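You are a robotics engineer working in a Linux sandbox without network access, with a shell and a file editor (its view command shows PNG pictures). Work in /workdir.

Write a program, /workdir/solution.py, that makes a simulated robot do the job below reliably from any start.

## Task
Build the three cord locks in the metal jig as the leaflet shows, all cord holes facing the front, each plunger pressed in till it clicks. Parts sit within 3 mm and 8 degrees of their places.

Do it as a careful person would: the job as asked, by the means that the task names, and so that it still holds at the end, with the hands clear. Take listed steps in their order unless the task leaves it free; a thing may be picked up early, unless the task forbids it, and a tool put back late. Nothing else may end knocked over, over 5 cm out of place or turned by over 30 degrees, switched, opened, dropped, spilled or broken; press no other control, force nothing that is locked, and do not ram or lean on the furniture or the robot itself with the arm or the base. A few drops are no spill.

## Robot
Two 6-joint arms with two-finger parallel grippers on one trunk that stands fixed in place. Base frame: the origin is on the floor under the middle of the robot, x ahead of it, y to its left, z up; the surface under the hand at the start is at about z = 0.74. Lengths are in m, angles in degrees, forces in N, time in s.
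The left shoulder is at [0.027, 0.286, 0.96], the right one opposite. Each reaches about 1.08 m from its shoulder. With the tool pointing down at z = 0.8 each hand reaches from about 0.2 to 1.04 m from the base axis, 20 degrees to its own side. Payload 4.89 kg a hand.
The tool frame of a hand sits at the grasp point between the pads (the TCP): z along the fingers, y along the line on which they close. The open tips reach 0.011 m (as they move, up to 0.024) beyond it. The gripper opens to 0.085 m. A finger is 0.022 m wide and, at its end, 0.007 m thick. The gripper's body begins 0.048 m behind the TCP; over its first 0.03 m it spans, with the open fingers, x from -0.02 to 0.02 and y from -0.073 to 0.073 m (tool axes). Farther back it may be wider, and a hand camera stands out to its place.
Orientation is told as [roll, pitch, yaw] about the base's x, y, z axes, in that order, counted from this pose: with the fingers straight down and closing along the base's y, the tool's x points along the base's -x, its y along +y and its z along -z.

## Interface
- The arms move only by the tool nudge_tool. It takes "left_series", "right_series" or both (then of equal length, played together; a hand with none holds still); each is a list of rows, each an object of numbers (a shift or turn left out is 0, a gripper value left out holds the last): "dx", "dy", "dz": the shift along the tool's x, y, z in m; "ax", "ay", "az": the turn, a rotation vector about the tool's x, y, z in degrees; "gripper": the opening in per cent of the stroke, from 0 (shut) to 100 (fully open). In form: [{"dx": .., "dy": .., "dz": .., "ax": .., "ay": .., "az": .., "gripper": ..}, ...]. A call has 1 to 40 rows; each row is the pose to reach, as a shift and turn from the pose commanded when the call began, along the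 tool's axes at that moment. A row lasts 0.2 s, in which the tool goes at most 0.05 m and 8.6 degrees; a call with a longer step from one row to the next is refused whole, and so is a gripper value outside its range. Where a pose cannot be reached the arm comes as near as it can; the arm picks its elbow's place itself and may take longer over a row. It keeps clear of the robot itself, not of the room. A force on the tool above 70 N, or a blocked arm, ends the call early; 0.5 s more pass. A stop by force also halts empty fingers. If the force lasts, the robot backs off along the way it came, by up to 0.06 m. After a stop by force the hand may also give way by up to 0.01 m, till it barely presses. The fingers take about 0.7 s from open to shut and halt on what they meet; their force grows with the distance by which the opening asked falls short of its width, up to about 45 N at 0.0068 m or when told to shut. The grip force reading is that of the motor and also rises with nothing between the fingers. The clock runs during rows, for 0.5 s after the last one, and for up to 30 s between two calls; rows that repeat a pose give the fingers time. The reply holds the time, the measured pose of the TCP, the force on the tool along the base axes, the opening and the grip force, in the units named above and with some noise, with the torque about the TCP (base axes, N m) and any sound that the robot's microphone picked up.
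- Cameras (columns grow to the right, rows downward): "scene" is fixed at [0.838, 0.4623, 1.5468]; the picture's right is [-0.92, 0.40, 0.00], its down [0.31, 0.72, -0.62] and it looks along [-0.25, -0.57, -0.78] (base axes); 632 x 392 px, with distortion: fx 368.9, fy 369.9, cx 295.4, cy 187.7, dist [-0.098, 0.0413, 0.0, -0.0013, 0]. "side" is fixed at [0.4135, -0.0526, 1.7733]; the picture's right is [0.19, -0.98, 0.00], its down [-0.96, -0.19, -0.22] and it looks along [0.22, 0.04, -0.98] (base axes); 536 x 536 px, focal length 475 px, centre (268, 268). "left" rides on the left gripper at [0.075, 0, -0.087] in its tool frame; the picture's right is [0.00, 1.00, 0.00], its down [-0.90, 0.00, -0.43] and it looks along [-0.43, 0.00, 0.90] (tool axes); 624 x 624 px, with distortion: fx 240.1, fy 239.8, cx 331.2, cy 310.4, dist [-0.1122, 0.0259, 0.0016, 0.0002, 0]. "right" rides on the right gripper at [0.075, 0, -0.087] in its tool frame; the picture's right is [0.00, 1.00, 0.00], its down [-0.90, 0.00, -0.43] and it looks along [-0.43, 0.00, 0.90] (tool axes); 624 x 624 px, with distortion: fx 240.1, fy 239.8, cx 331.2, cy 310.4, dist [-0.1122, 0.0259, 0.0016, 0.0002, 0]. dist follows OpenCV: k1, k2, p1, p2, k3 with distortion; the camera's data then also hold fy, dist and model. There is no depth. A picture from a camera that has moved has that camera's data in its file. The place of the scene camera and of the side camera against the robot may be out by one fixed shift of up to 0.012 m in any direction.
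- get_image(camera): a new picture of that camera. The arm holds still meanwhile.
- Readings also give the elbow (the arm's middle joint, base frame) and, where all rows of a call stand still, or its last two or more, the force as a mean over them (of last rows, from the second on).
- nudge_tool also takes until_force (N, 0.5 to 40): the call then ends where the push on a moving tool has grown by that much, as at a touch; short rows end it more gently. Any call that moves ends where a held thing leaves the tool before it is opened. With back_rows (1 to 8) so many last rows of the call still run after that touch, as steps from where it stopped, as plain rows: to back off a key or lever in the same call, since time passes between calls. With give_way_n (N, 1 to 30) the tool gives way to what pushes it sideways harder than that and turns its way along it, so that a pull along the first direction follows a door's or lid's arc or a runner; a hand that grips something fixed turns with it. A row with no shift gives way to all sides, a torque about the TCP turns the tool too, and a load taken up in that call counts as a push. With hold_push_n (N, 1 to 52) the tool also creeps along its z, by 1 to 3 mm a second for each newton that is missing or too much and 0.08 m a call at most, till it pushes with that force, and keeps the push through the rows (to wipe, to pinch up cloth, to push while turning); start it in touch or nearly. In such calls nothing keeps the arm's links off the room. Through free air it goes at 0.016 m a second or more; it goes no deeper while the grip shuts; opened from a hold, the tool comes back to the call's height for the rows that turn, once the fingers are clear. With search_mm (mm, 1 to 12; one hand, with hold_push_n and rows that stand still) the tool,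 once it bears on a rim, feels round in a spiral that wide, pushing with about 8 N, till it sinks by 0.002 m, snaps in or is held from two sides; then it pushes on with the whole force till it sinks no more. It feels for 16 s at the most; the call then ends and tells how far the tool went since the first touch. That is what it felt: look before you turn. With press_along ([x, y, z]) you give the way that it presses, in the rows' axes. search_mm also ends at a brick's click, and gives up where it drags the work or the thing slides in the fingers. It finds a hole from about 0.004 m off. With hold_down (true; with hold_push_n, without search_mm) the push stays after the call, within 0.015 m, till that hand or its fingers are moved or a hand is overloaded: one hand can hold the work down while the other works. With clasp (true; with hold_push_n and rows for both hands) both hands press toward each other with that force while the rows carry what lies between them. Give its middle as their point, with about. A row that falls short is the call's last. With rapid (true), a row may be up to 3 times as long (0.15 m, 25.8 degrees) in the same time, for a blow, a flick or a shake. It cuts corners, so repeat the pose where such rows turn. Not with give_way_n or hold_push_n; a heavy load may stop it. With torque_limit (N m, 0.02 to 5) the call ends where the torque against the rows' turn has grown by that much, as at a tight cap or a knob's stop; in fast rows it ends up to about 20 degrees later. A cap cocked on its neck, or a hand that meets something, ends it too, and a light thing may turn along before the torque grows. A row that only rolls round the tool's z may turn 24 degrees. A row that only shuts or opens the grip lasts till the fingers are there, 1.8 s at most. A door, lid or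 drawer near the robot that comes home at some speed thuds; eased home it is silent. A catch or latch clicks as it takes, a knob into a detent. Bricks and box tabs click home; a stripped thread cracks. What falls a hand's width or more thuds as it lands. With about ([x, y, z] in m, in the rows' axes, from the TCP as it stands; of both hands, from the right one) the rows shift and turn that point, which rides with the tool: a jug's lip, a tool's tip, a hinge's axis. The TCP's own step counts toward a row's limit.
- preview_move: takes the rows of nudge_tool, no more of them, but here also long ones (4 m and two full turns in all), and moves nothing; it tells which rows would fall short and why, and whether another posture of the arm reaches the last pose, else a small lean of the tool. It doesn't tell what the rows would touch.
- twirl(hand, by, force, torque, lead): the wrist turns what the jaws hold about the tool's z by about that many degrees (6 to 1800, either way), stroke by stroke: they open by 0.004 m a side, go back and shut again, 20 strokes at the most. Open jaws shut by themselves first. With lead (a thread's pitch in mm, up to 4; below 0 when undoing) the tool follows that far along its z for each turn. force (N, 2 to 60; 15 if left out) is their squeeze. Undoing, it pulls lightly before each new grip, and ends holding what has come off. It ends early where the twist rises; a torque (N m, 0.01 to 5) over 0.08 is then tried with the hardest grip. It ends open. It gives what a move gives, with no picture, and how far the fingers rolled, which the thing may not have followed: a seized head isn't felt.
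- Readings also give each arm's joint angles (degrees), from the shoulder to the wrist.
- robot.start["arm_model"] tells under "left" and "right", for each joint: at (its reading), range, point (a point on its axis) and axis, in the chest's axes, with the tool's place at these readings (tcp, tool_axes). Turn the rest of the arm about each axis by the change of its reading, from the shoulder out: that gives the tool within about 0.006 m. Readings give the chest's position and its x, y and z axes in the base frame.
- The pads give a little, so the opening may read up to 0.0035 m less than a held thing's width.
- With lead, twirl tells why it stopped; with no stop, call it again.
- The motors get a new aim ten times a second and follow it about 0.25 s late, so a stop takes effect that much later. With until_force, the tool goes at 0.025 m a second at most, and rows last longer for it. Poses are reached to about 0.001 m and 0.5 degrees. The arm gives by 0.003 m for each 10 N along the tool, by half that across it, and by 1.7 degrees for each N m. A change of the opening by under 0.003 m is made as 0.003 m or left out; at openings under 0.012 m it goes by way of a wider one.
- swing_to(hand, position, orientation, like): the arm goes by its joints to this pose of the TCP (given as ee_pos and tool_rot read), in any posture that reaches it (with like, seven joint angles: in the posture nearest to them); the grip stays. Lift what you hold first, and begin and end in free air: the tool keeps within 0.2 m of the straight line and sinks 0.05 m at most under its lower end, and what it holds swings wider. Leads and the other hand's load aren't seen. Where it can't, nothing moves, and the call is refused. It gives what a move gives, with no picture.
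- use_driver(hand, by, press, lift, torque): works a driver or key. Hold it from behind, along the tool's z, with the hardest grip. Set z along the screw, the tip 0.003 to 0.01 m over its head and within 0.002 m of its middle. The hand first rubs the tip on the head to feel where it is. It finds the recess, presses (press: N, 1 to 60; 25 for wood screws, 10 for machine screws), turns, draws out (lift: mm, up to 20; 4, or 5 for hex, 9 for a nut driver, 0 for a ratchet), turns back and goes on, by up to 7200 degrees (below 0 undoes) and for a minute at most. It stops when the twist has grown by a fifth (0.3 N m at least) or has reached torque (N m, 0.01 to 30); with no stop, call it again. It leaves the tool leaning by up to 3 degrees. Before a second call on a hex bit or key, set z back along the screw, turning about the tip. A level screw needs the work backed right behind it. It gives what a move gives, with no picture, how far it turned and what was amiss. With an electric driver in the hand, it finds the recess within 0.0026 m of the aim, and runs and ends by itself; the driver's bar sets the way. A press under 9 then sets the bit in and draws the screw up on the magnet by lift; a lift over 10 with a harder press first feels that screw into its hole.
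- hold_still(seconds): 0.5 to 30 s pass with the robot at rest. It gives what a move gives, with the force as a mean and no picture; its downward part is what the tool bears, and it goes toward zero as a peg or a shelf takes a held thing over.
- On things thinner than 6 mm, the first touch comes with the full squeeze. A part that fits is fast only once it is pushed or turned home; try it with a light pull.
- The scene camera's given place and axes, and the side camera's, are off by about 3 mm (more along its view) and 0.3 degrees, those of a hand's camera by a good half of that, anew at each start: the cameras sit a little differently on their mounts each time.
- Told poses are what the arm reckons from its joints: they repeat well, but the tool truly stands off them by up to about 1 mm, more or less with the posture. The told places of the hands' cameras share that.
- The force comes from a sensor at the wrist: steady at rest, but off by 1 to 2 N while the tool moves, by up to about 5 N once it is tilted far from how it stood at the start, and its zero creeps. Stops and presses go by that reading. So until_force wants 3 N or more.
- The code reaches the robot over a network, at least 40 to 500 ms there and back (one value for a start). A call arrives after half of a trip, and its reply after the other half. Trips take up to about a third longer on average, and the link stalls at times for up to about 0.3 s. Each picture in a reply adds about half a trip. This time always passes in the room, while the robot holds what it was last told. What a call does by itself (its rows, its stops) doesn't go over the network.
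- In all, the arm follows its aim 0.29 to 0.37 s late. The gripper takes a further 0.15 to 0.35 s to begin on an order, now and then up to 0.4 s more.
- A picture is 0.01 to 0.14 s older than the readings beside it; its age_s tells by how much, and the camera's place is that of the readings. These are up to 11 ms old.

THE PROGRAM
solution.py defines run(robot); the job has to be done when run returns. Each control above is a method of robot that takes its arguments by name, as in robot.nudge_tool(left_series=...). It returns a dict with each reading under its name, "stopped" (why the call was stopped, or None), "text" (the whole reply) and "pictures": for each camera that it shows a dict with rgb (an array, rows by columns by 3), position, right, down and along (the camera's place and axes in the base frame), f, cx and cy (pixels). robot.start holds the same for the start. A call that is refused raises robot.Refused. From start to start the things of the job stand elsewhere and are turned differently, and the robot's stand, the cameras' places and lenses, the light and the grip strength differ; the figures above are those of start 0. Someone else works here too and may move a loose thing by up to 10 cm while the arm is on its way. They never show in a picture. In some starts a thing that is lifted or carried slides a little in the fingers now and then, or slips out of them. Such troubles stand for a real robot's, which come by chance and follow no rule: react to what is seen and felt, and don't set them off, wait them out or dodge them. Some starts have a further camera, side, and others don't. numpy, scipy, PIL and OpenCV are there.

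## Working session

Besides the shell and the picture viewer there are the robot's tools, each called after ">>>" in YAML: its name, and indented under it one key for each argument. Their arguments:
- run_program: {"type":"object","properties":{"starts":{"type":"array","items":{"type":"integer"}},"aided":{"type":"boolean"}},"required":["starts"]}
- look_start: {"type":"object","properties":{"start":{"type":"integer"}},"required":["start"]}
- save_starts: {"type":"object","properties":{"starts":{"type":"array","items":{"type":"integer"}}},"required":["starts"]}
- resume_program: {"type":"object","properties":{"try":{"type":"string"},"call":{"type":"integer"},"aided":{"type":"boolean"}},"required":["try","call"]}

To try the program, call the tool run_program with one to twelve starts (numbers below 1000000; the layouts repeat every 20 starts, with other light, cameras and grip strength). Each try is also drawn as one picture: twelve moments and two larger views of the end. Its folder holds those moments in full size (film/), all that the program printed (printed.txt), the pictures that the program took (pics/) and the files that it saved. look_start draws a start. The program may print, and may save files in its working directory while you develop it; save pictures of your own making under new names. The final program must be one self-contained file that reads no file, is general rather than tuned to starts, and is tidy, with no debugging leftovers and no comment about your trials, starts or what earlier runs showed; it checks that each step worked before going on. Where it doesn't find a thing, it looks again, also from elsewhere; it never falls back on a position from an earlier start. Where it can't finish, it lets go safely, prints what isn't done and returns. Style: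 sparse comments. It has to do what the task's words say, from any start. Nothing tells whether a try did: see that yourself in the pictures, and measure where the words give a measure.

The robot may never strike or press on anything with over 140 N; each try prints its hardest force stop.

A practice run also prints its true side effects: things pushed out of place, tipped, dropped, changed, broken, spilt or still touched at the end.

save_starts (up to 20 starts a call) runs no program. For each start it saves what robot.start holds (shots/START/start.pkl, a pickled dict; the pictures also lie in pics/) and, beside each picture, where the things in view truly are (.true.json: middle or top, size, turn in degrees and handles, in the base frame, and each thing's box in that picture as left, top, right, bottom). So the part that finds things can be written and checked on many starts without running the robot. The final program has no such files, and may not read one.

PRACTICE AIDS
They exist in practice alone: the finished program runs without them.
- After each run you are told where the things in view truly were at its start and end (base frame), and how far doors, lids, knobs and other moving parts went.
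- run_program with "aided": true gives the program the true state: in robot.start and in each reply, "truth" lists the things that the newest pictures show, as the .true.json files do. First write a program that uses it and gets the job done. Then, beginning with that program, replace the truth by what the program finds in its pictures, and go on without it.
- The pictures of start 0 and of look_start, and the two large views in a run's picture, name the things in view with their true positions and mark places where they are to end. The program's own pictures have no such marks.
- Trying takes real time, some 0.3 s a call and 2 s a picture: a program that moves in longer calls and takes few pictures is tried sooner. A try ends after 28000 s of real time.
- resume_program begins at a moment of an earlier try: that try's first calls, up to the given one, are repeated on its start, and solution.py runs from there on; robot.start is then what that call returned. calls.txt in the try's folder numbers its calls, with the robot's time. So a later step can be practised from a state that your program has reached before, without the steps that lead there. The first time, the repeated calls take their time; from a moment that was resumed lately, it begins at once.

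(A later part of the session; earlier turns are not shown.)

>>> run_program:
  starts: [165,166,167,168,169,170]
  aided: true

```text
start 165: the program ran to its end; ended at 1194 s after 641 calls; force stops 0; side effects: none; picture: runs/023_start165/film.png
truly, at the start (base frame, m): red cord lock barrel middle [0.73, -0.12, 0.756], turned 16.0 degrees; cord lock spring middle [0.411, -0.033, 0.747], turned -14.0 degrees; black cord lock barrel middle [0.536, 0.03, 0.756], turned 42.0 degrees; cord lock spring middle [0.634, -0.075, 0.747], turned 172.0 degrees; teal cord lock barrel middle [0.517, -0.053, 0.756], turned -73.0 degrees; cord lock spring middle [0.679, 0.065, 0.747], turned -27.0 degrees; red cord lock plunger middle [0.729, -0.168, 0.749], turned -5.0 degrees; black cord lock plunger middle [0.525, -0.295, 0.763], turned -80.0 degrees; teal cord lock plunger middle [0.584, -0.285, 0.763], turned -80.0 degrees; barrel block middle [0.62, 0.155, 0.746], turned -90.0 degrees; brass bag foot middle [0.63, -0.45, 0.754], turned -90.0 degrees; brass bag foot middle [0.56, -0.45, 0.754], turned -90.0 degrees; brass bag foot middle [0.63, -0.39, 0.754], turned -90.0 degrees; brass bag foot middle [0.56, -0.39, 0.754], turned -90.0 degrees; red bottom panel middle [0.66, -0.62, 0.755], turned -90.0 degrees; panel rest middle [0.705, -0.62, 0.747], turned -90.0 degrees
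truly, at the end (base frame, m): red cord lock barrel middle [0.597, 0.03, 0.761], turned 89.0 degrees; cord lock spring middle [0.597, -0.089, 0.756], turned -50.0 degrees; black cord lock barrel middle [0.597, -0.03, 0.761], turned 90.0 degrees; cord lock spring middle [0.597, -0.03, 0.756], turned -169.0 degrees; teal cord lock barrel middle [0.597, -0.089, 0.761], turned -91.0 degrees; cord lock spring middle [0.597, 0.029, 0.756], turned -17.0 degrees; red cord lock plunger middle [0.597, 0.03, 0.778], turned 84.0 degrees; black cord lock plunger middle [0.597, -0.03, 0.778], turned -91.0 degrees; teal cord lock plunger middle [0.597, -0.089, 0.778], turned -92.0 degrees; brass bag foot middle [0.56, -0.45, 0.754], turned -90.0 degrees; brass bag foot middle [0.56, -0.39, 0.754], turned -90.0 degrees; brass bag foot middle [0.63, -0.45, 0.754], turned -90.0 degrees; brass bag foot middle [0.63, -0.39, 0.754], turned -90.0 degrees; spring block middle [0.58, -0.257, 0.746], turned -80.0 degrees; red bottom panel middle [0.66, -0.62, 0.755], turned -90.0 degrees; panel rest middle [0.705, -0.62, 0.747], turned -90.0 degrees
FAULT offset teal barrel 1.7 p43
FAULT drop spring [-14.  55.  53.] p50
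At the red lock's spring, the spring slipped out of the fingers.
FAULT drop spring [15. -4. 57.] p77
At the black lock's spring, the spring slipped out of the fingers.
FAULT drop spring [-48. -19.  54.] p110
At the teal lock's spring, the spring slipped out of the fingers.
FAULT drop red plunger [-27.  25.  69.] p139
At the red lock's plunger, the red plunger slipped out of the fingers.
FAULT drop black plunger [ 1.  0. 54.] p174
At the black lock's plunger, the black plunger slipped out of the fingers.
All three cord locks are built.

start 166: the program ran to its end; ended at 1627 s after 757 calls; force stops 0; side effects: none; picture: runs/023_start166/film.png
truly, at the start (base frame, m): red cord lock barrel middle [0.631, 0.067, 0.756], turned 97.0 degrees; cord lock spring middle [0.827, -0.001, 0.747], turned -93.0 degrees; black cord lock barrel middle [0.663, 0.013, 0.756], turned 169.0 degrees; cord lock spring middle [0.809, 0.057, 0.747], turned 104.0 degrees; teal cord lock barrel middle [0.85, 0.047, 0.756], turned 178.0 degrees; cord lock spring middle [0.653, -0.301, 0.747], turned -150.0 degrees; red cord lock plunger middle [0.792, -0.278, 0.749], turned -135.0 degrees; black cord lock plunger middle [0.698, -0.205, 0.763], turned -87.0 degrees; teal cord lock plunger middle [0.758, -0.202, 0.763], turned -87.0 degrees; brass bag foot middle [0.71, -0.34, 0.754], turned -90.0 degrees; brass bag foot middle [0.71, -0.4, 0.754], turned -90.0 degrees; brass bag foot middle [0.78, -0.34, 0.754], turned -90.0 degrees; brass bag foot middle [0.78, -0.4, 0.754], turned -90.0 degrees; spring block middle [0.757, -0.174, 0.746], turned -87.0 degrees; barrel block middle [0.77, 0.205, 0.746], turned -90.0 degrees
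truly, at the end (base frame, m): red cord lock barrel middle [0.745, 0.08, 0.761], turned 89.0 degrees; cord lock spring middle [0.745, 0.08, 0.756], turned -100.0 degrees; black cord lock barrel middle [0.746, 0.019, 0.761], turned 73.0 degrees; cord lock spring middle [0.746, 0.02, 0.756], turned 98.0 degrees; teal cord lock barrel middle [0.746, -0.04, 0.761], turned 89.0 degrees; cord lock spring middle [0.746, -0.04, 0.756], turned 106.0 degrees; red cord lock plunger middle [0.745, 0.08, 0.778], turned -90.0 degrees; black cord lock plunger middle [0.823, 0.06, 0.749], turned 80.0 degrees; teal cord lock plunger middle [0.746, -0.04, 0.778], turned -89.0 degrees; brass bag foot middle [0.71, -0.4, 0.754], turned -90.0 degrees; brass bag foot middle [0.71, -0.34, 0.754], turned -90.0 degrees; brass bag foot middle [0.78, -0.4, 0.754], turned -90.0 degrees; brass bag foot middle [0.78, -0.34, 0.754], turned -90.0 degrees
At the black lock's barrel, no loose black barrel was found.
FAULT drop spring [ -3. -70.  52.] p80
At the teal lock's spring, the spring slipped out of the fingers.
FAULT drop red plunger [-1. 58. 58.] p121
At the red lock's plunger, the red plunger slipped out of the fingers.
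FAULT drop black plunger [-0. -5. 66.] p146
At the black lock's plunger, the black plunger slipped out of the fingers.
At the black lock's plunger, the fingers did not close on the black plunger.
At the black lock's plunger, the fingers did not close on the black plunger.
At the black lock's plunger, the fingers did not close on the black plunger.
At the black lock's plunger, no loose black plunger was found.
At the black lock's plunger, no loose black plunger was found.
At the black lock's plunger, no loose black plunger was found.
At the black lock's plunger, no loose black plunger was found.
Not done: plunger of the black lock.

start 167: the program ran to its end; ended at 1760 s after 740 calls; force stops 0; side effects: none; picture: runs/023_start167/film.png
truly, at the start (base frame, m): red cord lock barrel middle [0.568, 0.347, 0.756], turned -138.0 degrees; cord lock spring middle [0.707, -0.008, 0.747], turned -114.0 degrees; black cord lock barrel middle [0.431, 0.139, 0.756], turned -173.0 degrees; cord lock spring middle [0.403, 0.06, 0.747], turned 170.0 degrees; teal cord lock barrel middle [0.492, 0.041, 0.756], turned -150.0 degrees; cord lock spring middle [0.526, -0.264, 0.747], turned 11.0 degrees; red cord lock plunger middle [0.681, -0.177, 0.763], turned -84.0 degrees; black cord lock plunger middle [0.562, -0.19, 0.763], turned -84.0 degrees; teal cord lock plunger middle [0.622, -0.184, 0.763], turned -84.0 degrees; barrel block middle [0.62, 0.255, 0.746], turned -90.0 degrees; brass bag foot middle [0.56, -0.29, 0.754], turned -90.0 degrees; spring block middle [0.618, -0.156, 0.746], turned -84.0 degrees; brass bag foot middle [0.63, -0.29, 0.754], turned -90.0 degrees; brass bag foot middle [0.56, -0.35, 0.754], turned -90.0 degrees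; leaflet middle [0.838, 0.101, 0.873], turned -87.0 degrees; brass bag foot middle [0.63, -0.35, 0.754], turned -90.0 degrees
truly, at the end (base frame, m): red cord lock barrel middle [0.596, 0.13, 0.761], turned -90.0 degrees; cord lock spring middle [0.596, 0.07, 0.756], turned 33.0 degrees; black cord lock barrel middle [0.597, 0.07, 0.761], turned -90.0 degrees; teal cord lock barrel middle [0.596, 0.01, 0.761], turned -90.0 degrees; cord lock spring middle [0.596, 0.009, 0.756], turned -18.0 degrees; red cord lock plunger middle [0.596, 0.13, 0.778], turned -90.0 degrees; black cord lock plunger middle [0.597, 0.07, 0.778], turned -91.0 degrees; teal cord lock plunger middle [0.596, 0.01, 0.778], turned -85.0 degrees; brass bag foot middle [0.56, -0.35, 0.754], turned -90.0 degrees; brass bag foot middle [0.56, -0.29, 0.754], turned -90.0 degrees; brass bag foot middle [0.63, -0.35, 0.754], turned -90.0 degrees; red bottom panel middle [0.66, -0.52, 0.755], turned -90.0 degrees; brass bag foot middle [0.63, -0.29, 0.754], turned -90.0 degrees; barrel block middle [0.62, 0.255, 0.746], turned -90.0 degrees; panel rest middle [0.705, -0.52, 0.747], turned -90.0 degrees; bottom stiffener middle [0.747, -0.52, 0.756], turned -90.0 degrees
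At the red lock's spring, the spring slipped out of the fingers.
FAULT drop spring [-64.  36.  55.] p66
At the red lock's spring, the spring slipped out of the fingers.
FAULT drop spring [10. -8. 54.] p99
At the black lock's spring, the spring slipped out of the fingers.
FAULT drop spring [ -5. -78.  48.] p129
At the teal lock's spring, the spring slipped out of the fingers.
At the teal lock's spring, no loose steel spring was found.
FAULT offset spring 1.8 p168
FAULT drop red plunger [-0. 60. 52.] p174
At the red lock's plunger, the red plunger slipped out of the fingers.
FAULT drop black plunger [-1. -9. 63.] p199
At the black lock's plunger, the black plunger slipped out of the fingers.
At the black lock's plunger, no loose black plunger was found.
All three cord locks are built.

start 168: the program ran to its end; ended at 2193 s after 1131 calls; force stops 0; side effects: none; picture: runs/023_start168/film.png
truly, at the start (base frame, m): red cord lock barrel middle [0.758, 0.069, 0.756], turned 153.0 degrees; cord lock spring middle [0.753, 0.026, 0.747], turned 40.0 degrees; black cord lock barrel middle [0.574, 0.182, 0.75], turned 148.0 degrees; cord lock spring middle [0.708, -0.004, 0.747], turned 97.0 degrees; teal cord lock barrel middle [0.481, 0.139, 0.756], turned 79.0 degrees; cord lock spring middle [0.712, 0.054, 0.747], turned -84.0 degrees; red cord lock plunger middle [0.745, -0.2, 0.749], turned -104.0 degrees; black cord lock plunger middle [0.515, -0.259, 0.763], turned -65.0 degrees; teal cord lock plunger middle [0.569, -0.233, 0.763], turned -65.0 degrees; brass bag foot middle [0.61, -0.34, 0.754], turned -90.0 degrees; brass bag foot middle [0.68, -0.34, 0.754], turned -90.0 degrees; brass bag foot middle [0.61, -0.4, 0.754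], turned -90.0 degrees; spring block middle [0.557, -0.208, 0.746], turned -65.0 degrees; brass bag foot middle [0.68, -0.4, 0.754], turned -90.0 degrees; barrel block middle [0.676, 0.254, 0.746], turned -82.0 degrees; red bottom panel middle [0.71, -0.57, 0.755], turned -90.0 degrees
truly, at the end (base frame, m): red cord lock barrel middle [0.645, 0.081, 0.761], turned 91.0 degrees; cord lock spring middle [0.646, 0.021, 0.756], turned -157.0 degrees; black cord lock barrel middle [0.647, 0.021, 0.761], turned 90.0 degrees; cord lock spring middle [0.645, 0.081, 0.756], turned 113.0 degrees; teal cord lock barrel middle [0.646, -0.04, 0.761], turned 90.0 degrees; cord lock spring middle [0.662, 0.073, 0.763], turned -105.0 degrees; red cord lock plunger middle [0.622, 0.057, 0.765], turned 124.0 degrees; black cord lock plunger middle [0.647, 0.021, 0.778], turned -90.0 degrees; teal cord lock plunger middle [0.569, -0.233, 0.763], turned -65.0 degrees; brass bag foot middle [0.61, -0.4, 0.754], turned -90.0 degrees; brass bag foot middle [0.61, -0.34, 0.754], turned -90.0 degrees; brass bag foot middle [0.68, -0.4, 0.754], turned -90.0 degrees; brass bag foot middle [0.68, -0.34, 0.754], turned -90.0 degrees; spring block middle [0.557, -0.208, 0.746], turned -65.0 degrees; red bottom panel middle [0.71, -0.57, 0.755], turned -90.0 degrees; barrel block middle [0.676, 0.254, 0.746], turned -82.0 degrees
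At the teal lock's barrel, the teal barrel slipped out of the fingers.
FAULT drop spring [19. 52. 54.] p71
At the red lock's spring, the spring slipped out of the fingers.
FAULT drop spring [40.  2. 58.] p98
At the black lock's spring, the spring slipped out of the fingers.
At the teal lock's spring, no loose steel spring was found.
At the teal lock's spring, the spring is no longer as it was.
At the teal lock's spring, no loose steel spring was found.
At the teal lock's spring, no loose steel spring was found.
At the teal lock's spring, no loose steel spring was found.
At the teal lock's spring, no loose steel spring was found.
At the teal lock's spring, the spring is no longer as it was.
At the teal lock's spring, no loose steel spring was found.
FAULT drop red plunger [-5. 56. 65.] p317
At the red lock's plunger, the red plunger slipped out of the fingers.
At the red lock's plunger, no loose red plunger was found.
At the red lock's plunger, the red plunger is no longer as it was.
At the red lock's plunger, no loose red plunger was found.
At the red lock's plunger, no loose red plunger was found.
At the red lock's plunger, no loose red plunger was found.
At the red lock's plunger, no loose red plunger was found.
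At the red lock's plunger, the red plunger is no longer as it was.
Not done: spring of the teal lock, plunger of the red lock, plunger of the teal lock.

start 169: the program ran to its end; ended at 1540 s after 773 calls; force stops 0; side effects: none; picture: runs/023_start169/film.png
truly, at the start (base frame, m): red cord lock barrel middle [0.448, 0.021, 0.756], turned -143.0 degrees; cord lock spring middle [0.506, -0.052, 0.747], turned -68.0 degrees; black cord lock barrel middle [0.448, 0.214, 0.756], turned 77.0 degrees; cord lock spring middle [0.747, -0.036, 0.747], turned -54.0 degrees; teal cord lock barrel middle [0.504, 0.086, 0.756], turned -102.0 degrees; cord lock spring middle [0.68, -0.004, 0.747], turned 73.0 degrees; red cord lock plunger middle [0.68, -0.286, 0.749], turned 64.0 degrees; black cord lock plunger middle [0.498, -0.237, 0.763], turned -88.0 degrees; teal cord lock plunger middle [0.558, -0.235, 0.763], turned -88.0 degrees; spring block middle [0.557, -0.207, 0.746], turned -88.0 degrees; barrel block middle [0.62, 0.205, 0.746], turned -90.0 degrees; brass bag foot middle [0.56, -0.34, 0.754], turned -90.0 degrees; brass bag foot middle [0.63, -0.34, 0.754], turned -90.0 degrees; brass bag foot middle [0.56, -0.4, 0.754], turned -90.0 degrees; brass bag foot middle [0.63, -0.4, 0.754], turned -90.0 degrees; leaflet middle [0.9, -0.07, 0.873], turned -87.0 degrees
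truly, at the end (base frame, m): red cord lock barrel middle [0.595, 0.08, 0.761], turned -90.0 degrees; cord lock spring middle [0.597, -0.04, 0.756], turned -15.0 degrees; black cord lock barrel middle [0.595, 0.02, 0.761], turned 90.0 degrees; teal cord lock barrel middle [0.597, -0.04, 0.761], turned -90.0 degrees; cord lock spring middle [0.596, 0.081, 0.756], turned 86.0 degrees; red cord lock plunger middle [0.595, 0.08, 0.778], turned 91.0 degrees; black cord lock plunger middle [0.595, 0.02, 0.778], turned -91.0 degrees; teal cord lock plunger middle [0.59, -0.067, 0.765], turned -44.0 degrees; brass bag foot middle [0.56, -0.4, 0.754], turned -90.0 degrees; brass bag foot middle [0.56, -0.34, 0.754], turned -90.0 degrees; brass bag foot middle [0.63, -0.4, 0.754], turned -90.0 degrees; brass bag foot middle [0.63, -0.34, 0.754], turned -90.0 degrees; red bottom panel middle [0.66, -0.57, 0.755], turned -90.0 degrees; spring block middle [0.557, -0.207, 0.746], turned -88.0 degrees; panel rest middle [0.705, -0.57, 0.747], turned -90.0 degrees; barrel block middle [0.62, 0.205, 0.746], turned -90.0 degrees
FAULT drop black barrel [-30.  40.  43.] p35
At the black lock's barrel, the black barrel slipped out of the fingers.
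FAULT offset teal barrel 2.8 p61
FAULT drop spring [-16.  36.  50.] p66
At the red lock's spring, the spring slipped out of the fingers.
FAULT drop red plunger [-3. 56. 64.] p122
At the red lock's plunger, the red plunger slipped out of the fingers.
FAULT drop teal plunger [ -3. -78.  69.] p163
At the teal lock's plunger, the teal plunger slipped out of the fingers.
At the teal lock's plunger, no loose teal plunger was found.
At the teal lock's plunger, no loose teal plunger was found.
At the teal lock's plunger, the fingers did not close on the teal plunger.
At the teal lock's plunger, the teal plunger is no longer as it was.
At the teal lock's plunger, no loose teal plunger was found.
At the teal lock's plunger, no loose teal plunger was found.
At the teal lock's plunger, the fingers did not close on the teal plunger.
Not done: plunger of the teal lock.

start 170: the program ran to its end; ended at 1452 s after 751 calls; force stops 0; side effects: none; picture: runs/023_start170/film.png
truly, at the start (base frame, m): red cord lock barrel middle [0.694, 0.149, 0.756], turned 155.0 degrees; cord lock spring middle [0.654, 0.172, 0.747], turned 70.0 degrees; black cord lock barrel middle [0.399, 0.172, 0.756], turned -136.0 degrees; cord lock spring middle [0.547, -0.225, 0.747], turned -117.0 degrees; teal cord lock barrel middle [0.815, 0.249, 0.756], turned -71.0 degrees; cord lock spring middle [0.756, 0.019, 0.747], turned -67.0 degrees; red cord lock plunger middle [0.652, -0.235, 0.749], turned -33.0 degrees; black cord lock plunger middle [0.53, -0.146, 0.763], turned -95.0 degrees; teal cord lock plunger middle [0.589, -0.151, 0.763], turned -95.0 degrees; spring block middle [0.592, -0.123, 0.746], turned -95.0 degrees; brass bag foot middle [0.56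, -0.29, 0.754], turned -90.0 degrees; brass bag foot middle [0.63, -0.29, 0.754], turned -90.0 degrees; barrel block middle [0.62, 0.255, 0.746], turned -90.0 degrees; brass bag foot middle [0.56, -0.35, 0.754], turned -90.0 degrees; brass bag foot middle [0.63, -0.35, 0.754], turned -90.0 degrees; leaflet middle [0.899, 0.004, 0.873], turned -86.0 degrees
truly, at the end (base frame, m): red cord lock barrel middle [0.576, 0.131, 0.766], turned 83.0 degrees; cord lock spring middle [0.597, 0.07, 0.756], turned -106.0 degrees; black cord lock barrel middle [0.596, 0.07, 0.761], turned -88.0 degrees; cord lock spring middle [0.595, 0.009, 0.756], turned -113.0 degrees; teal cord lock barrel middle [0.596, 0.009, 0.761], turned -88.0 degrees; cord lock spring middle [0.756, 0.019, 0.747], turned -67.0 degrees; red cord lock plunger middle [0.652, -0.235, 0.749], turned -33.0 degrees; black cord lock plunger middle [0.596, 0.07, 0.778], turned -89.0 degrees; teal cord lock plunger middle [0.596, 0.009, 0.778], turned -91.0 degrees; brass bag foot middle [0.56, -0.35, 0.754], turned -90.0 degrees; brass bag foot middle [0.56, -0.29, 0.754], turned -90.0 degrees; brass bag foot middle [0.63, -0.35, 0.754], turned -90.0 degrees; red bottom panel middle [0.66, -0.52, 0.755], turned -90.0 degrees; brass bag foot middle [0.63, -0.29, 0.754], turned -90.0 degrees; barrel block middle [0.62, 0.255, 0.746], turned -90.0 degrees; panel rest middle [0.705, -0.52, 0.747], turned -90.0 degrees
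FAULT drop red barrel [14. 63. 40.] p28
At the red lock's barrel, the red barrel slipped out of the fingers.
At the red lock's barrel, no loose red barrel was found.
At the red lock's barrel, no loose red barrel was found.
At the red lock's barrel, no loose red barrel was found.
At the red lock's barrel, no loose red barrel was found.
At the red lock's barrel, no loose red barrel was found.
At the red lock's barrel, no loose red barrel was found.
At the red lock's barrel, no loose red barrel was found.
FAULT offset black barrel 2.3 p188
FAULT drop teal barrel [ -4. -55.  38.] p198
At the teal lock's barrel, the teal barrel slipped out of the fingers.
FAULT drop spring [36. 60. 49.] p226
At the black lock's spring, the spring slipped out of the fingers.
FAULT offset spring 2.5 p245
FAULT drop black plunger [-24. -79.  68.] p260
At the black lock's plunger, the black plunger slipped out of the fingers.
FAULT offset teal plunger -2.3 p286
Not done: barrel of the red lock, spring of the red lock, plunger of the red lock.
```

```bash
cd /workdir && export OMP_NUM_THREADS=1 OPENBLAS_NUM_THREADS=1; cat dev/show.py | head -20; for s in 166 168 169 170; do echo == $s; grep "IDENT\|INSPECT" runs/023_start$s/log.txt | grep -B1 -A1 "IDENT.*None" | sed 's/array//; s/np.float64//' | cut -c1-100 | head -13; done
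```

```text
import sys; sys.path.insert(0,'/workdir/dev')
from data import *
# show.py run:x,y,z:first-last ... crops round a point
ims=[]
for a in sys.argv[1:]:
    d,c,ns=a.split(':'); c=np.array(eval(c))/1e3
    for n in eval('['+ns+']'):
        p=load(runs(d)[0]+'/p%03d.pkl'%n); v=view(p)
        ims.append(label(crop(v,c,0.045,210,gamma=0.7),'%s %d %s'%(d,n,p['where'][1][:7])))
sheet(ims,'v/show.png',6)
== 166
INSPECT p31 red barrel -> (([-0.3, 60. ,  5.8]), (-0.5))
IDENT p34 black barrel -> None
IDENT p37 black plunger -> ('black plunger', ([ 698.7, -204.2,  761.4]), 0, 2)
--
INSPECT p95 teal spring -> None
IDENT p97 spring -> None
IDENT p99 spring -> ('spring', ([742.2, -58.6, 761.3]), 90, False)
--
INSPECT p202 black plunger -> None
IDENT p205 black plunger -> None
INSPECT p219 black plunger -> None
IDENT p222 black plunger -> None
INSPECT p236 black plunger -> None
== 168
INSPECT p128 teal spring -> None
IDENT p130 spring -> None
IDENT p132 spring -> None
INSPECT p147 teal spring -> None
IDENT p149 spring -> None
IDENT p151 spring -> ('spring', ([653.2,  75. , 763.3]), 0, False)
IDENT p152 spring -> None
INSPECT p167 teal spring -> None
IDENT p169 spring -> None
IDENT p171 spring -> None
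INSPECT p186 teal spring -> None
IDENT p188 spring -> None
IDENT p190 spring -> None
== 169
INSPECT p99 teal spring -> None
IDENT p101 spring -> None
IDENT p103 spring -> ('spring', ([478. ,  41.5, 745.6]), 90, False)
--
INSPECT p177 teal plunger -> None
IDENT p180 teal plunger -> None
INSPECT p194 teal plunger -> None
IDENT p197 teal plunger -> None
INSPECT p211 teal plunger -> None
--
IDENT p228 teal plunger -> ('teal plunger', ([588. , -64.3, 767.7]), 103, False)
IDENT p229 teal plunger -> None
INSPECT p243 teal plunger -> None
== 170
```

```bash
cd /workdir && ls && wc -l src/*.py && ls runs | tail -20
```

```text
dev
log.txt
pics
runs
shots
solution.py
src
start0
truth.py
v
   88 src/10_base.py
  114 src/20_view.py
  118 src/30_jig.py
  165 src/40_parts.py
  213 src/45_measure.py
  148 src/50_scene.py
  163 src/60_arm.py
  267 src/70_hands.py
  235 src/80_job.py
 1511 total
019_start155
020_start151
020_start153
020_start154
021_start156
021_start157
021_start158
021_start159
022_start158
022_start160
022_start161
022_start162
022_start163
022_start164
023_start165
023_start166
023_start167
023_start168
023_start169
023_start170
```

```bash
cd /workdir && cat src/10_base.py src/20_view.py src/30_jig.py
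```

```text
"""Builds three cord locks in the jig: the barrels, then the springs, then the plungers."""
from functools import cached_property
from itertools import product

import cv2
import numpy as np
from scipy import ndimage
from scipy.optimize import least_squares
from scipy.spatial.transform import Rotation

MM = 0.001
UP = np.array([0.0, 0.0, 1.0])
TABLE = 0.74
JIG_HEIGHT = 16 * MM
POCKET_DEPTH = 11 * MM
POCKETS = {"red": 60 * MM, "black": 0.0, "teal": -60 * MM}
GREY = 120.0


class Trouble(Exception):
    """A step did not work out; the hands are to let go and the table is to be looked over again."""


# A picture that cannot be worked out is dealt with like any other trouble.
MISHAPS = (Trouble, ValueError, cv2.error)


def unit(v):
    return v / np.linalg.norm(v, axis=-1, keepdims=True)


def heading(yaw):
    return np.array([np.cos(np.radians(yaw)), np.sin(np.radians(yaw)), 0.0])


def bearing(v):
    return np.degrees(np.arctan2(v[1], v[0]))


def level_gap(a, b):
    return np.linalg.norm((a - b)[..., :2], axis=-1)


def wrap(angle, period=360.0):
    return (angle + period / 2) % period - period / 2


def turn(vector):
    return Rotation.from_rotvec(vector).as_matrix()


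def tool_axes(rpy):
    return Rotation.from_euler("xyz", rpy, degrees=True).as_matrix() @ np.diag([-1.0, 1.0, -1.0])


def sample(image, uv):
    """Bilinear look-up at pixel positions of any shape."""
    flat = np.nan_to_num(uv.reshape(-1, 2)).astype(np.float32)
    count = len(flat)
    flat = np.pad(flat, ((0, 256 - count % 256), (0, 0))).reshape(-1, 256, 2)
    values = cv2.remap(image, flat, None, cv2.INTER_LINEAR, borderMode=cv2.BORDER_REPLICATE)
    return values.reshape(-1, *image.shape[2:])[:count].reshape(uv.shape[:-1] + image.shape[2:])


def blur(image, sigma):
    return cv2.GaussianBlur(image.astype(np.float32), (0, 0), sigma)


def haze(image):
    return cv2.blur(cv2.blur(np.float32(image), (61, 61)), (61, 61))


def ramp(value, zero, one):
    return np.clip((value - zero) / (one - zero), 0, 1).astype(np.float32)


def plane(middle, half, step):
    """A level square grid of points, indexed by x and y."""
    line = np.arange(-round(half / step), round(half / step) + 1) * step
    return np.stack(np.meshgrid(line, line, [0.0], indexing="ij"), -1)[:, :, 0] + middle


def solve(misses, x, prior, spread, scale):
    """Least squares that shrugs off misses well over the scale (pixels) but heeds the prior."""
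    def cost(y):
        r = misses(y)
        return np.r_[np.sign(r) * scale * np.sqrt(np.log1p((r / scale) ** 2)), 0.5 * (y - prior) / spread]
    return least_squares(cost, x, x_scale=np.minimum(spread, 0.01), max_nfev=12).x
# ---------------------------------------------------------------- pictures

class View:
    """A hand camera's picture with its place, corrected for the mount and the colour cast."""

    def __init__(self, picture, mount=np.zeros(6), white=None, jig=None):
        u, _, vt = np.linalg.svd(np.array([picture[k] for k in ("right", "down", "along")], float).T)
        self.told = np.array(picture["position"], float), u @ vt
        self.focal = np.array([picture["f"], picture.get("fy", picture["f"])])
        self.centre = np.array([picture["cx"], picture["cy"]])
        self.dist = np.array(picture.get("dist", np.zeros(5)), float)
        self.raw = np.ascontiguousarray(picture["rgb"][..., :3])
        if white is None:
            white = np.median(self.raw[:len(self.raw) // 2].reshape(-1, 3), 0)
        self.rgb = self.raw * np.float32(GREY / white)
        self.grey = self.rgb @ np.float32([0.3, 0.59, 0.11])
        self.jig = jig
        self.remount(mount)

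    def remount(self, mount):
        origin, axes = self.told
        self.origin, self.axes = origin + axes @ mount[:3], axes @ turn(mount[3:])

    def slopes(self, points):
        q = (points - self.origin) @ self.axes
        depth = np.maximum(q[..., 2], 1e-4)
        return q[..., 0] / depth, q[..., 1] / depth

    def project(self, points):
        x, y = self.slopes(points)
        k1, k2, p1, p2, k3 = self.dist
        r = np.minimum(x * x + y * y, 4.0)
        gain = 1 + r * (k1 + r * (k2 + r * k3))
        bent = [x * gain + 2 * p1 * x * y + p2 * (r + 2 * x * x), y * gain + p1 * (r + 2 * y * y) + 2 * p2 * x * y]
        return np.stack(bent, -1) * self.focal + self.centre

    def locate(self, points):
        """Pixels of the points, and which of them are in the picture and clear of the open gripper."""
        x, y = self.slopes(points)
        uv = self.project(points)
        gripper = np.interp(abs(x), [0.3, 0.31, 0.55, 0.7, 1.1, 1.5], [0.6, 0.11, 0.16, 0.37, 0.44, 0.85])
        framed = (abs(uv - np.array(self.grey.shape[::-1]) / 2) < len(self.grey) / 2 - 4).all(-1)
        return uv, framed & (y < gripper) & (x * x + y * y < 3.0)

    def framed(self, points):
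        return self.locate(points)[1]

    def cover(self, points):
        """The pixels under a convex solid."""
        mask = np.zeros(self.grey.shape, np.uint8)
        uv = np.clip(self.project(points[(points - self.origin) @ self.axes[:, 2] > 0.01]), -2000, 2000)
        if len(uv):
            cv2.fillConvexPoly(mask, cv2.convexHull(np.int32(np.round(uv))), 1)
        return mask > 0

    @cached_property
    def layers(self):
        """How much each pixel looks like each kind of stuff."""
        soft = blur(self.rgb, 0.7)
        level = soft.mean(-1)
        warm, blue = ((soft[..., k] - soft[..., 1]) / (level + 6) for k in (0, 2))
        chroma = np.hypot(warm, blue)
        grain = blur(abs(blur(self.grey, 0.5) - blur(self.grey, 1.6)), 1.0) / blur(self.grey + 5, 4.0)
        light = 0.75 * GREY
        for _ in range(2):
            table = (chroma < 0.1) & (level > 0.82 * light) & (level < 1.3 * GREY)
            light = (haze(level * table) + 0.02 * GREY) / (haze(table) + 0.02)
        black = ramp(level / light, 0.8, 0.6) * ramp(chroma * (level + 6), 20, 13)
        regions, _ = ndimage.label(black < 0.4)
        gleams = np.bincount(regions.ravel())[regions] < 3500
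        layers = {"red": ramp(warm, 0.3, 0.7) * ramp(blue, -0.3, -0.15),
                  "teal": ramp(warm, -0.12, -0.32) * ramp(blue - 0.15 * warm, -0.04, 0.01),
                  "black": np.maximum(black, gleams & (regions > 0) & (chroma < 0.15)),
                  "wood": ramp(np.hypot(warm - 0.17, blue + 0.22), 0.17, 0.11),
                  "mat": ramp(np.hypot(warm + 0.3, blue + 0.11), 0.2, 0.14) * ramp(blue, -0.01, -0.04),
                  "table": ramp(chroma, 0.16, 0.08) * ramp(level, 45, 60),
                  "lines": ramp(grain - np.median(grain), 0.008, 0.035)}
        for colour in POCKETS:
            label = self.cover(self.jig.box(LABEL_FRONT, LABEL_BACK, LABEL_SIDE, 0, POCKETS[colour], 1.5 * MM))
            layers[colour][label] *= 0.35
        solid = ndimage.binary_opening((chroma > 0.15) | (level < 0.5 * light), np.ones((5, 5)))
        solid |= self.cover(self.jig.box(JIG_FRONT, JIG_BACK, JIG_SIDE, JIG_HEIGHT))
        layers["calm"] = np.float32(~ndimage.binary_dilation(solid, iterations=5))
        layers["wire"] = layers["lines"] * layers["calm"]
        return {name: np.uint8(255 * layer) for name, layer in layers.items()}

    def share(self, name, uv):
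        return sample(self.layers[name], uv) / np.float32(255)


def vote(views, names, points):
    """The mean of these layers over the views that see each point, and how many do."""
    total, count = 0.0, 0
    for view in views:
        uv, seen = view.locate(points)
        total = total + np.array([view.share(name, uv) for name in names]) * seen
        count = count + seen
    return *(total / np.maximum(count, 1)), count


def find_edges(image, view, points, outward, reach, least):
    """Looks across an expected outline for the nearest steep fall of the image."""
    uv = view.project(points)
    along = view.project(points + 0.1 * MM * unit(np.cross(outward, points - view.origin))) - uv
    normal = unit(along[:, ::-1] * [1, -1])
    normal *= np.sign(((view.project(points + 0.1 * MM * outward) - uv) * normal).sum(1))[:, None]
    steps = np.arange(-reach - 1, reach + 1.01, 0.25)
    values = sample(image, uv[:, None] + steps[:, None] * normal[:, None])
    fall, steps = values[:, :-6] - values[:, 6:], steps[3:-3]
    best = (fall * np.exp(-0.5 * (steps / reach) ** 2))[:, 1:-1].argmax(1) + 1
    peak = fall[np.arange(len(uv)), best]
    weight = np.exp(-0.5 * (steps - steps[best, None]) ** 2) * np.maximum(fall - peak[:, None] / 2, 0)
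    offset = (weight * steps).sum(1) / (weight.sum(1) + 1e-9)
    return uv + offset[:, None] * normal, normal, peak > least
# ---------------------------------------------------------------- the jig

JIG_BACK, JIG_FRONT, JIG_SIDE = 24.15 * MM, -36.15 * MM, 105.15 * MM
LABEL_BACK, LABEL_FRONT, LABEL_SIDE = -18.75 * MM, -31.15 * MM, 16.75 * MM


class Jig:
    """Origin on the top face at the middle pocket, x away from the labels."""

    def __init__(self, origin, yaw):
        self.origin, self.yaw = np.array(origin, float), yaw
        self.axes = turn(np.radians(yaw) * UP)

    def place(self, points):
        return self.origin + np.asarray(points) @ self.axes.T

    def local(self, points):
        return (points - self.origin) @ self.axes

    def box(self, front, back, side, depth, y=0.0, margin=0.0):
        return self.place([(u, v, w) for u in (front - margin, back + margin)
                           for v in y + np.linspace(-1, 1, 5) * (side + margin) for w in (0, -depth)])

    def pocket(self, colour):
        return self.place([0, POCKETS[colour], -POCKET_DEPTH])


def on_jig(local, margin=0.0):
    x, y = local[..., 0], local[..., 1]
    return (x > JIG_FRONT - margin) & (x < JIG_BACK + margin) & (abs(y) < JIG_SIDE + margin)


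def on_label(local, colour, margin=0.0):
    x, y = local[..., 0], local[..., 1]
    return (x > LABEL_FRONT - margin) & (x < LABEL_BACK + margin) & (abs(y - POCKETS[colour]) < LABEL_SIDE + margin)


def among_labels(local):
    return local[2] > 0 and any(on_label(local, colour, 9 * MM) for colour in POCKETS)


def jig_outline():
    """Points on the edges of the top face, each with the way in which the picture darkens."""
    points, outward = [], []

    def line(a, b, normal, count):
        points.extend(np.linspace(a, b, count))
        outward.extend([normal] * count)

    line((JIG_BACK, -0.095), (JIG_BACK, 0.095), (1, 0), 40)
    line((JIG_FRONT, -0.095), (JIG_FRONT, 0.095), (-1, 0), 40)
    for side in (1, -1):
        line((-0.028, side * JIG_SIDE), (0.016, side * JIG_SIDE), (0, side), 12)
    for y in POCKETS.values():
        line((LABEL_BACK, y - 0.015), (LABEL_BACK, y + 0.015), (-1, 0), 8)
        line((LABEL_FRONT, y - 0.015), (LABEL_FRONT, y + 0.015), (1, 0), 8)
        for side in (1, -1):
            line((-0.029, y + side * LABEL_SIDE), (-0.021, y + side * LABEL_SIDE), (0, -side), 4)
    return np.pad(points, ((0, 0), (0, 1))), np.pad(outward, ((0, 0), (0, 1))).astype(float)


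def spot_jig(view):
    """Match score and rough place of the jig in one picture."""
    step = 2 * MM
    grid = plane([0.68, 0.0, TABLE + JIG_HEIGHT], 0.46, step)
    uv, seen = view.locate(grid)
    image = np.where(seen[..., None], sample(view.rgb, uv), np.float32(GREY))
    best = 0.0, None
    for yaw in range(-24, 25, 3):
        local = Jig([0, 0, 0], yaw).local(plane([0, 0, 0], 0.124, step))
        pattern = np.full(local.shape, GREY, np.float32)
        pattern[on_jig(local)] = 215
        for colour, paint in (("red", (185, 70, 80)), ("black", (80, 80, 85)), ("teal", (70, 135, 145))):
            pattern[on_label(local, colour)] = paint
        mask = on_jig(local, 8 * MM).astype(np.float32)
        score = cv2.matchTemplate(image, blur(pattern, 0.7), cv2.TM_CCOEFF_NORMED, mask=mask)
        score = np.where(abs(score) < 0.999, score, 0)
        at = np.unravel_index(score.argmax(), score.shape)
        if score[at] > best[0]:
            best = score[at], Jig(grid[at[0] + len(local) // 2, at[1] + len(local) // 2], yaw)
    return best


def calibrate(views, jig):
    """The jig's place as this arm reckons it, the camera's mount error and the share of edges that agree."""
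    points, outward = jig_outline()
    first = np.r_[jig.origin, np.radians(jig.yaw), np.zeros(6)]
    spread = np.r_[0.05, 0.05, 1 * MM, 0.2, [2 * MM] * 3, [0.004] * 3]
    images = [blur(view.grey, 0.6) for view in views]

    def apply(x):
        for view in views:
            view.remount(x[4:])
        return Jig(x[:3], np.degrees(x[3]))

    def misses(x):
        world = apply(x).place(points)
        return np.concatenate([((view.project(world[use]) - found[use]) * normal[use]).sum(1)
                               for view, (found, normal, use) in zip(views, marks)])

    x = first
    for reach in (9, 6, 4, 3, 2, 2):
        jig = apply(x)
        world, marks, expected = jig.place(points), [], 0
        for view, image in zip(views, images):
            found, normal, clear = find_edges(image, view, world, outward @ jig.axes.T, reach, 8)
            seen = view.framed(world)
            marks.append((found, normal, clear & seen))
            expected += seen.sum()
        x = solve(misses, x, first, spread, reach / 6)
    return apply(x), x[4:], (abs(misses(x)) < 0.6).sum() / max(expected, 200)


def table_colour(views, jig):
    spots = plane(jig.place([-0.09, 0, -JIG_HEIGHT]), 0.14, 8 * MM)
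    spots = spots[~on_jig(jig.local(spots), 15 * MM)]
    looks = [(view, *view.locate(spots)) for view in views]
    return np.median(np.concatenate([sample(view.raw, uv)[seen] for view, uv, seen in looks]), 0)
```

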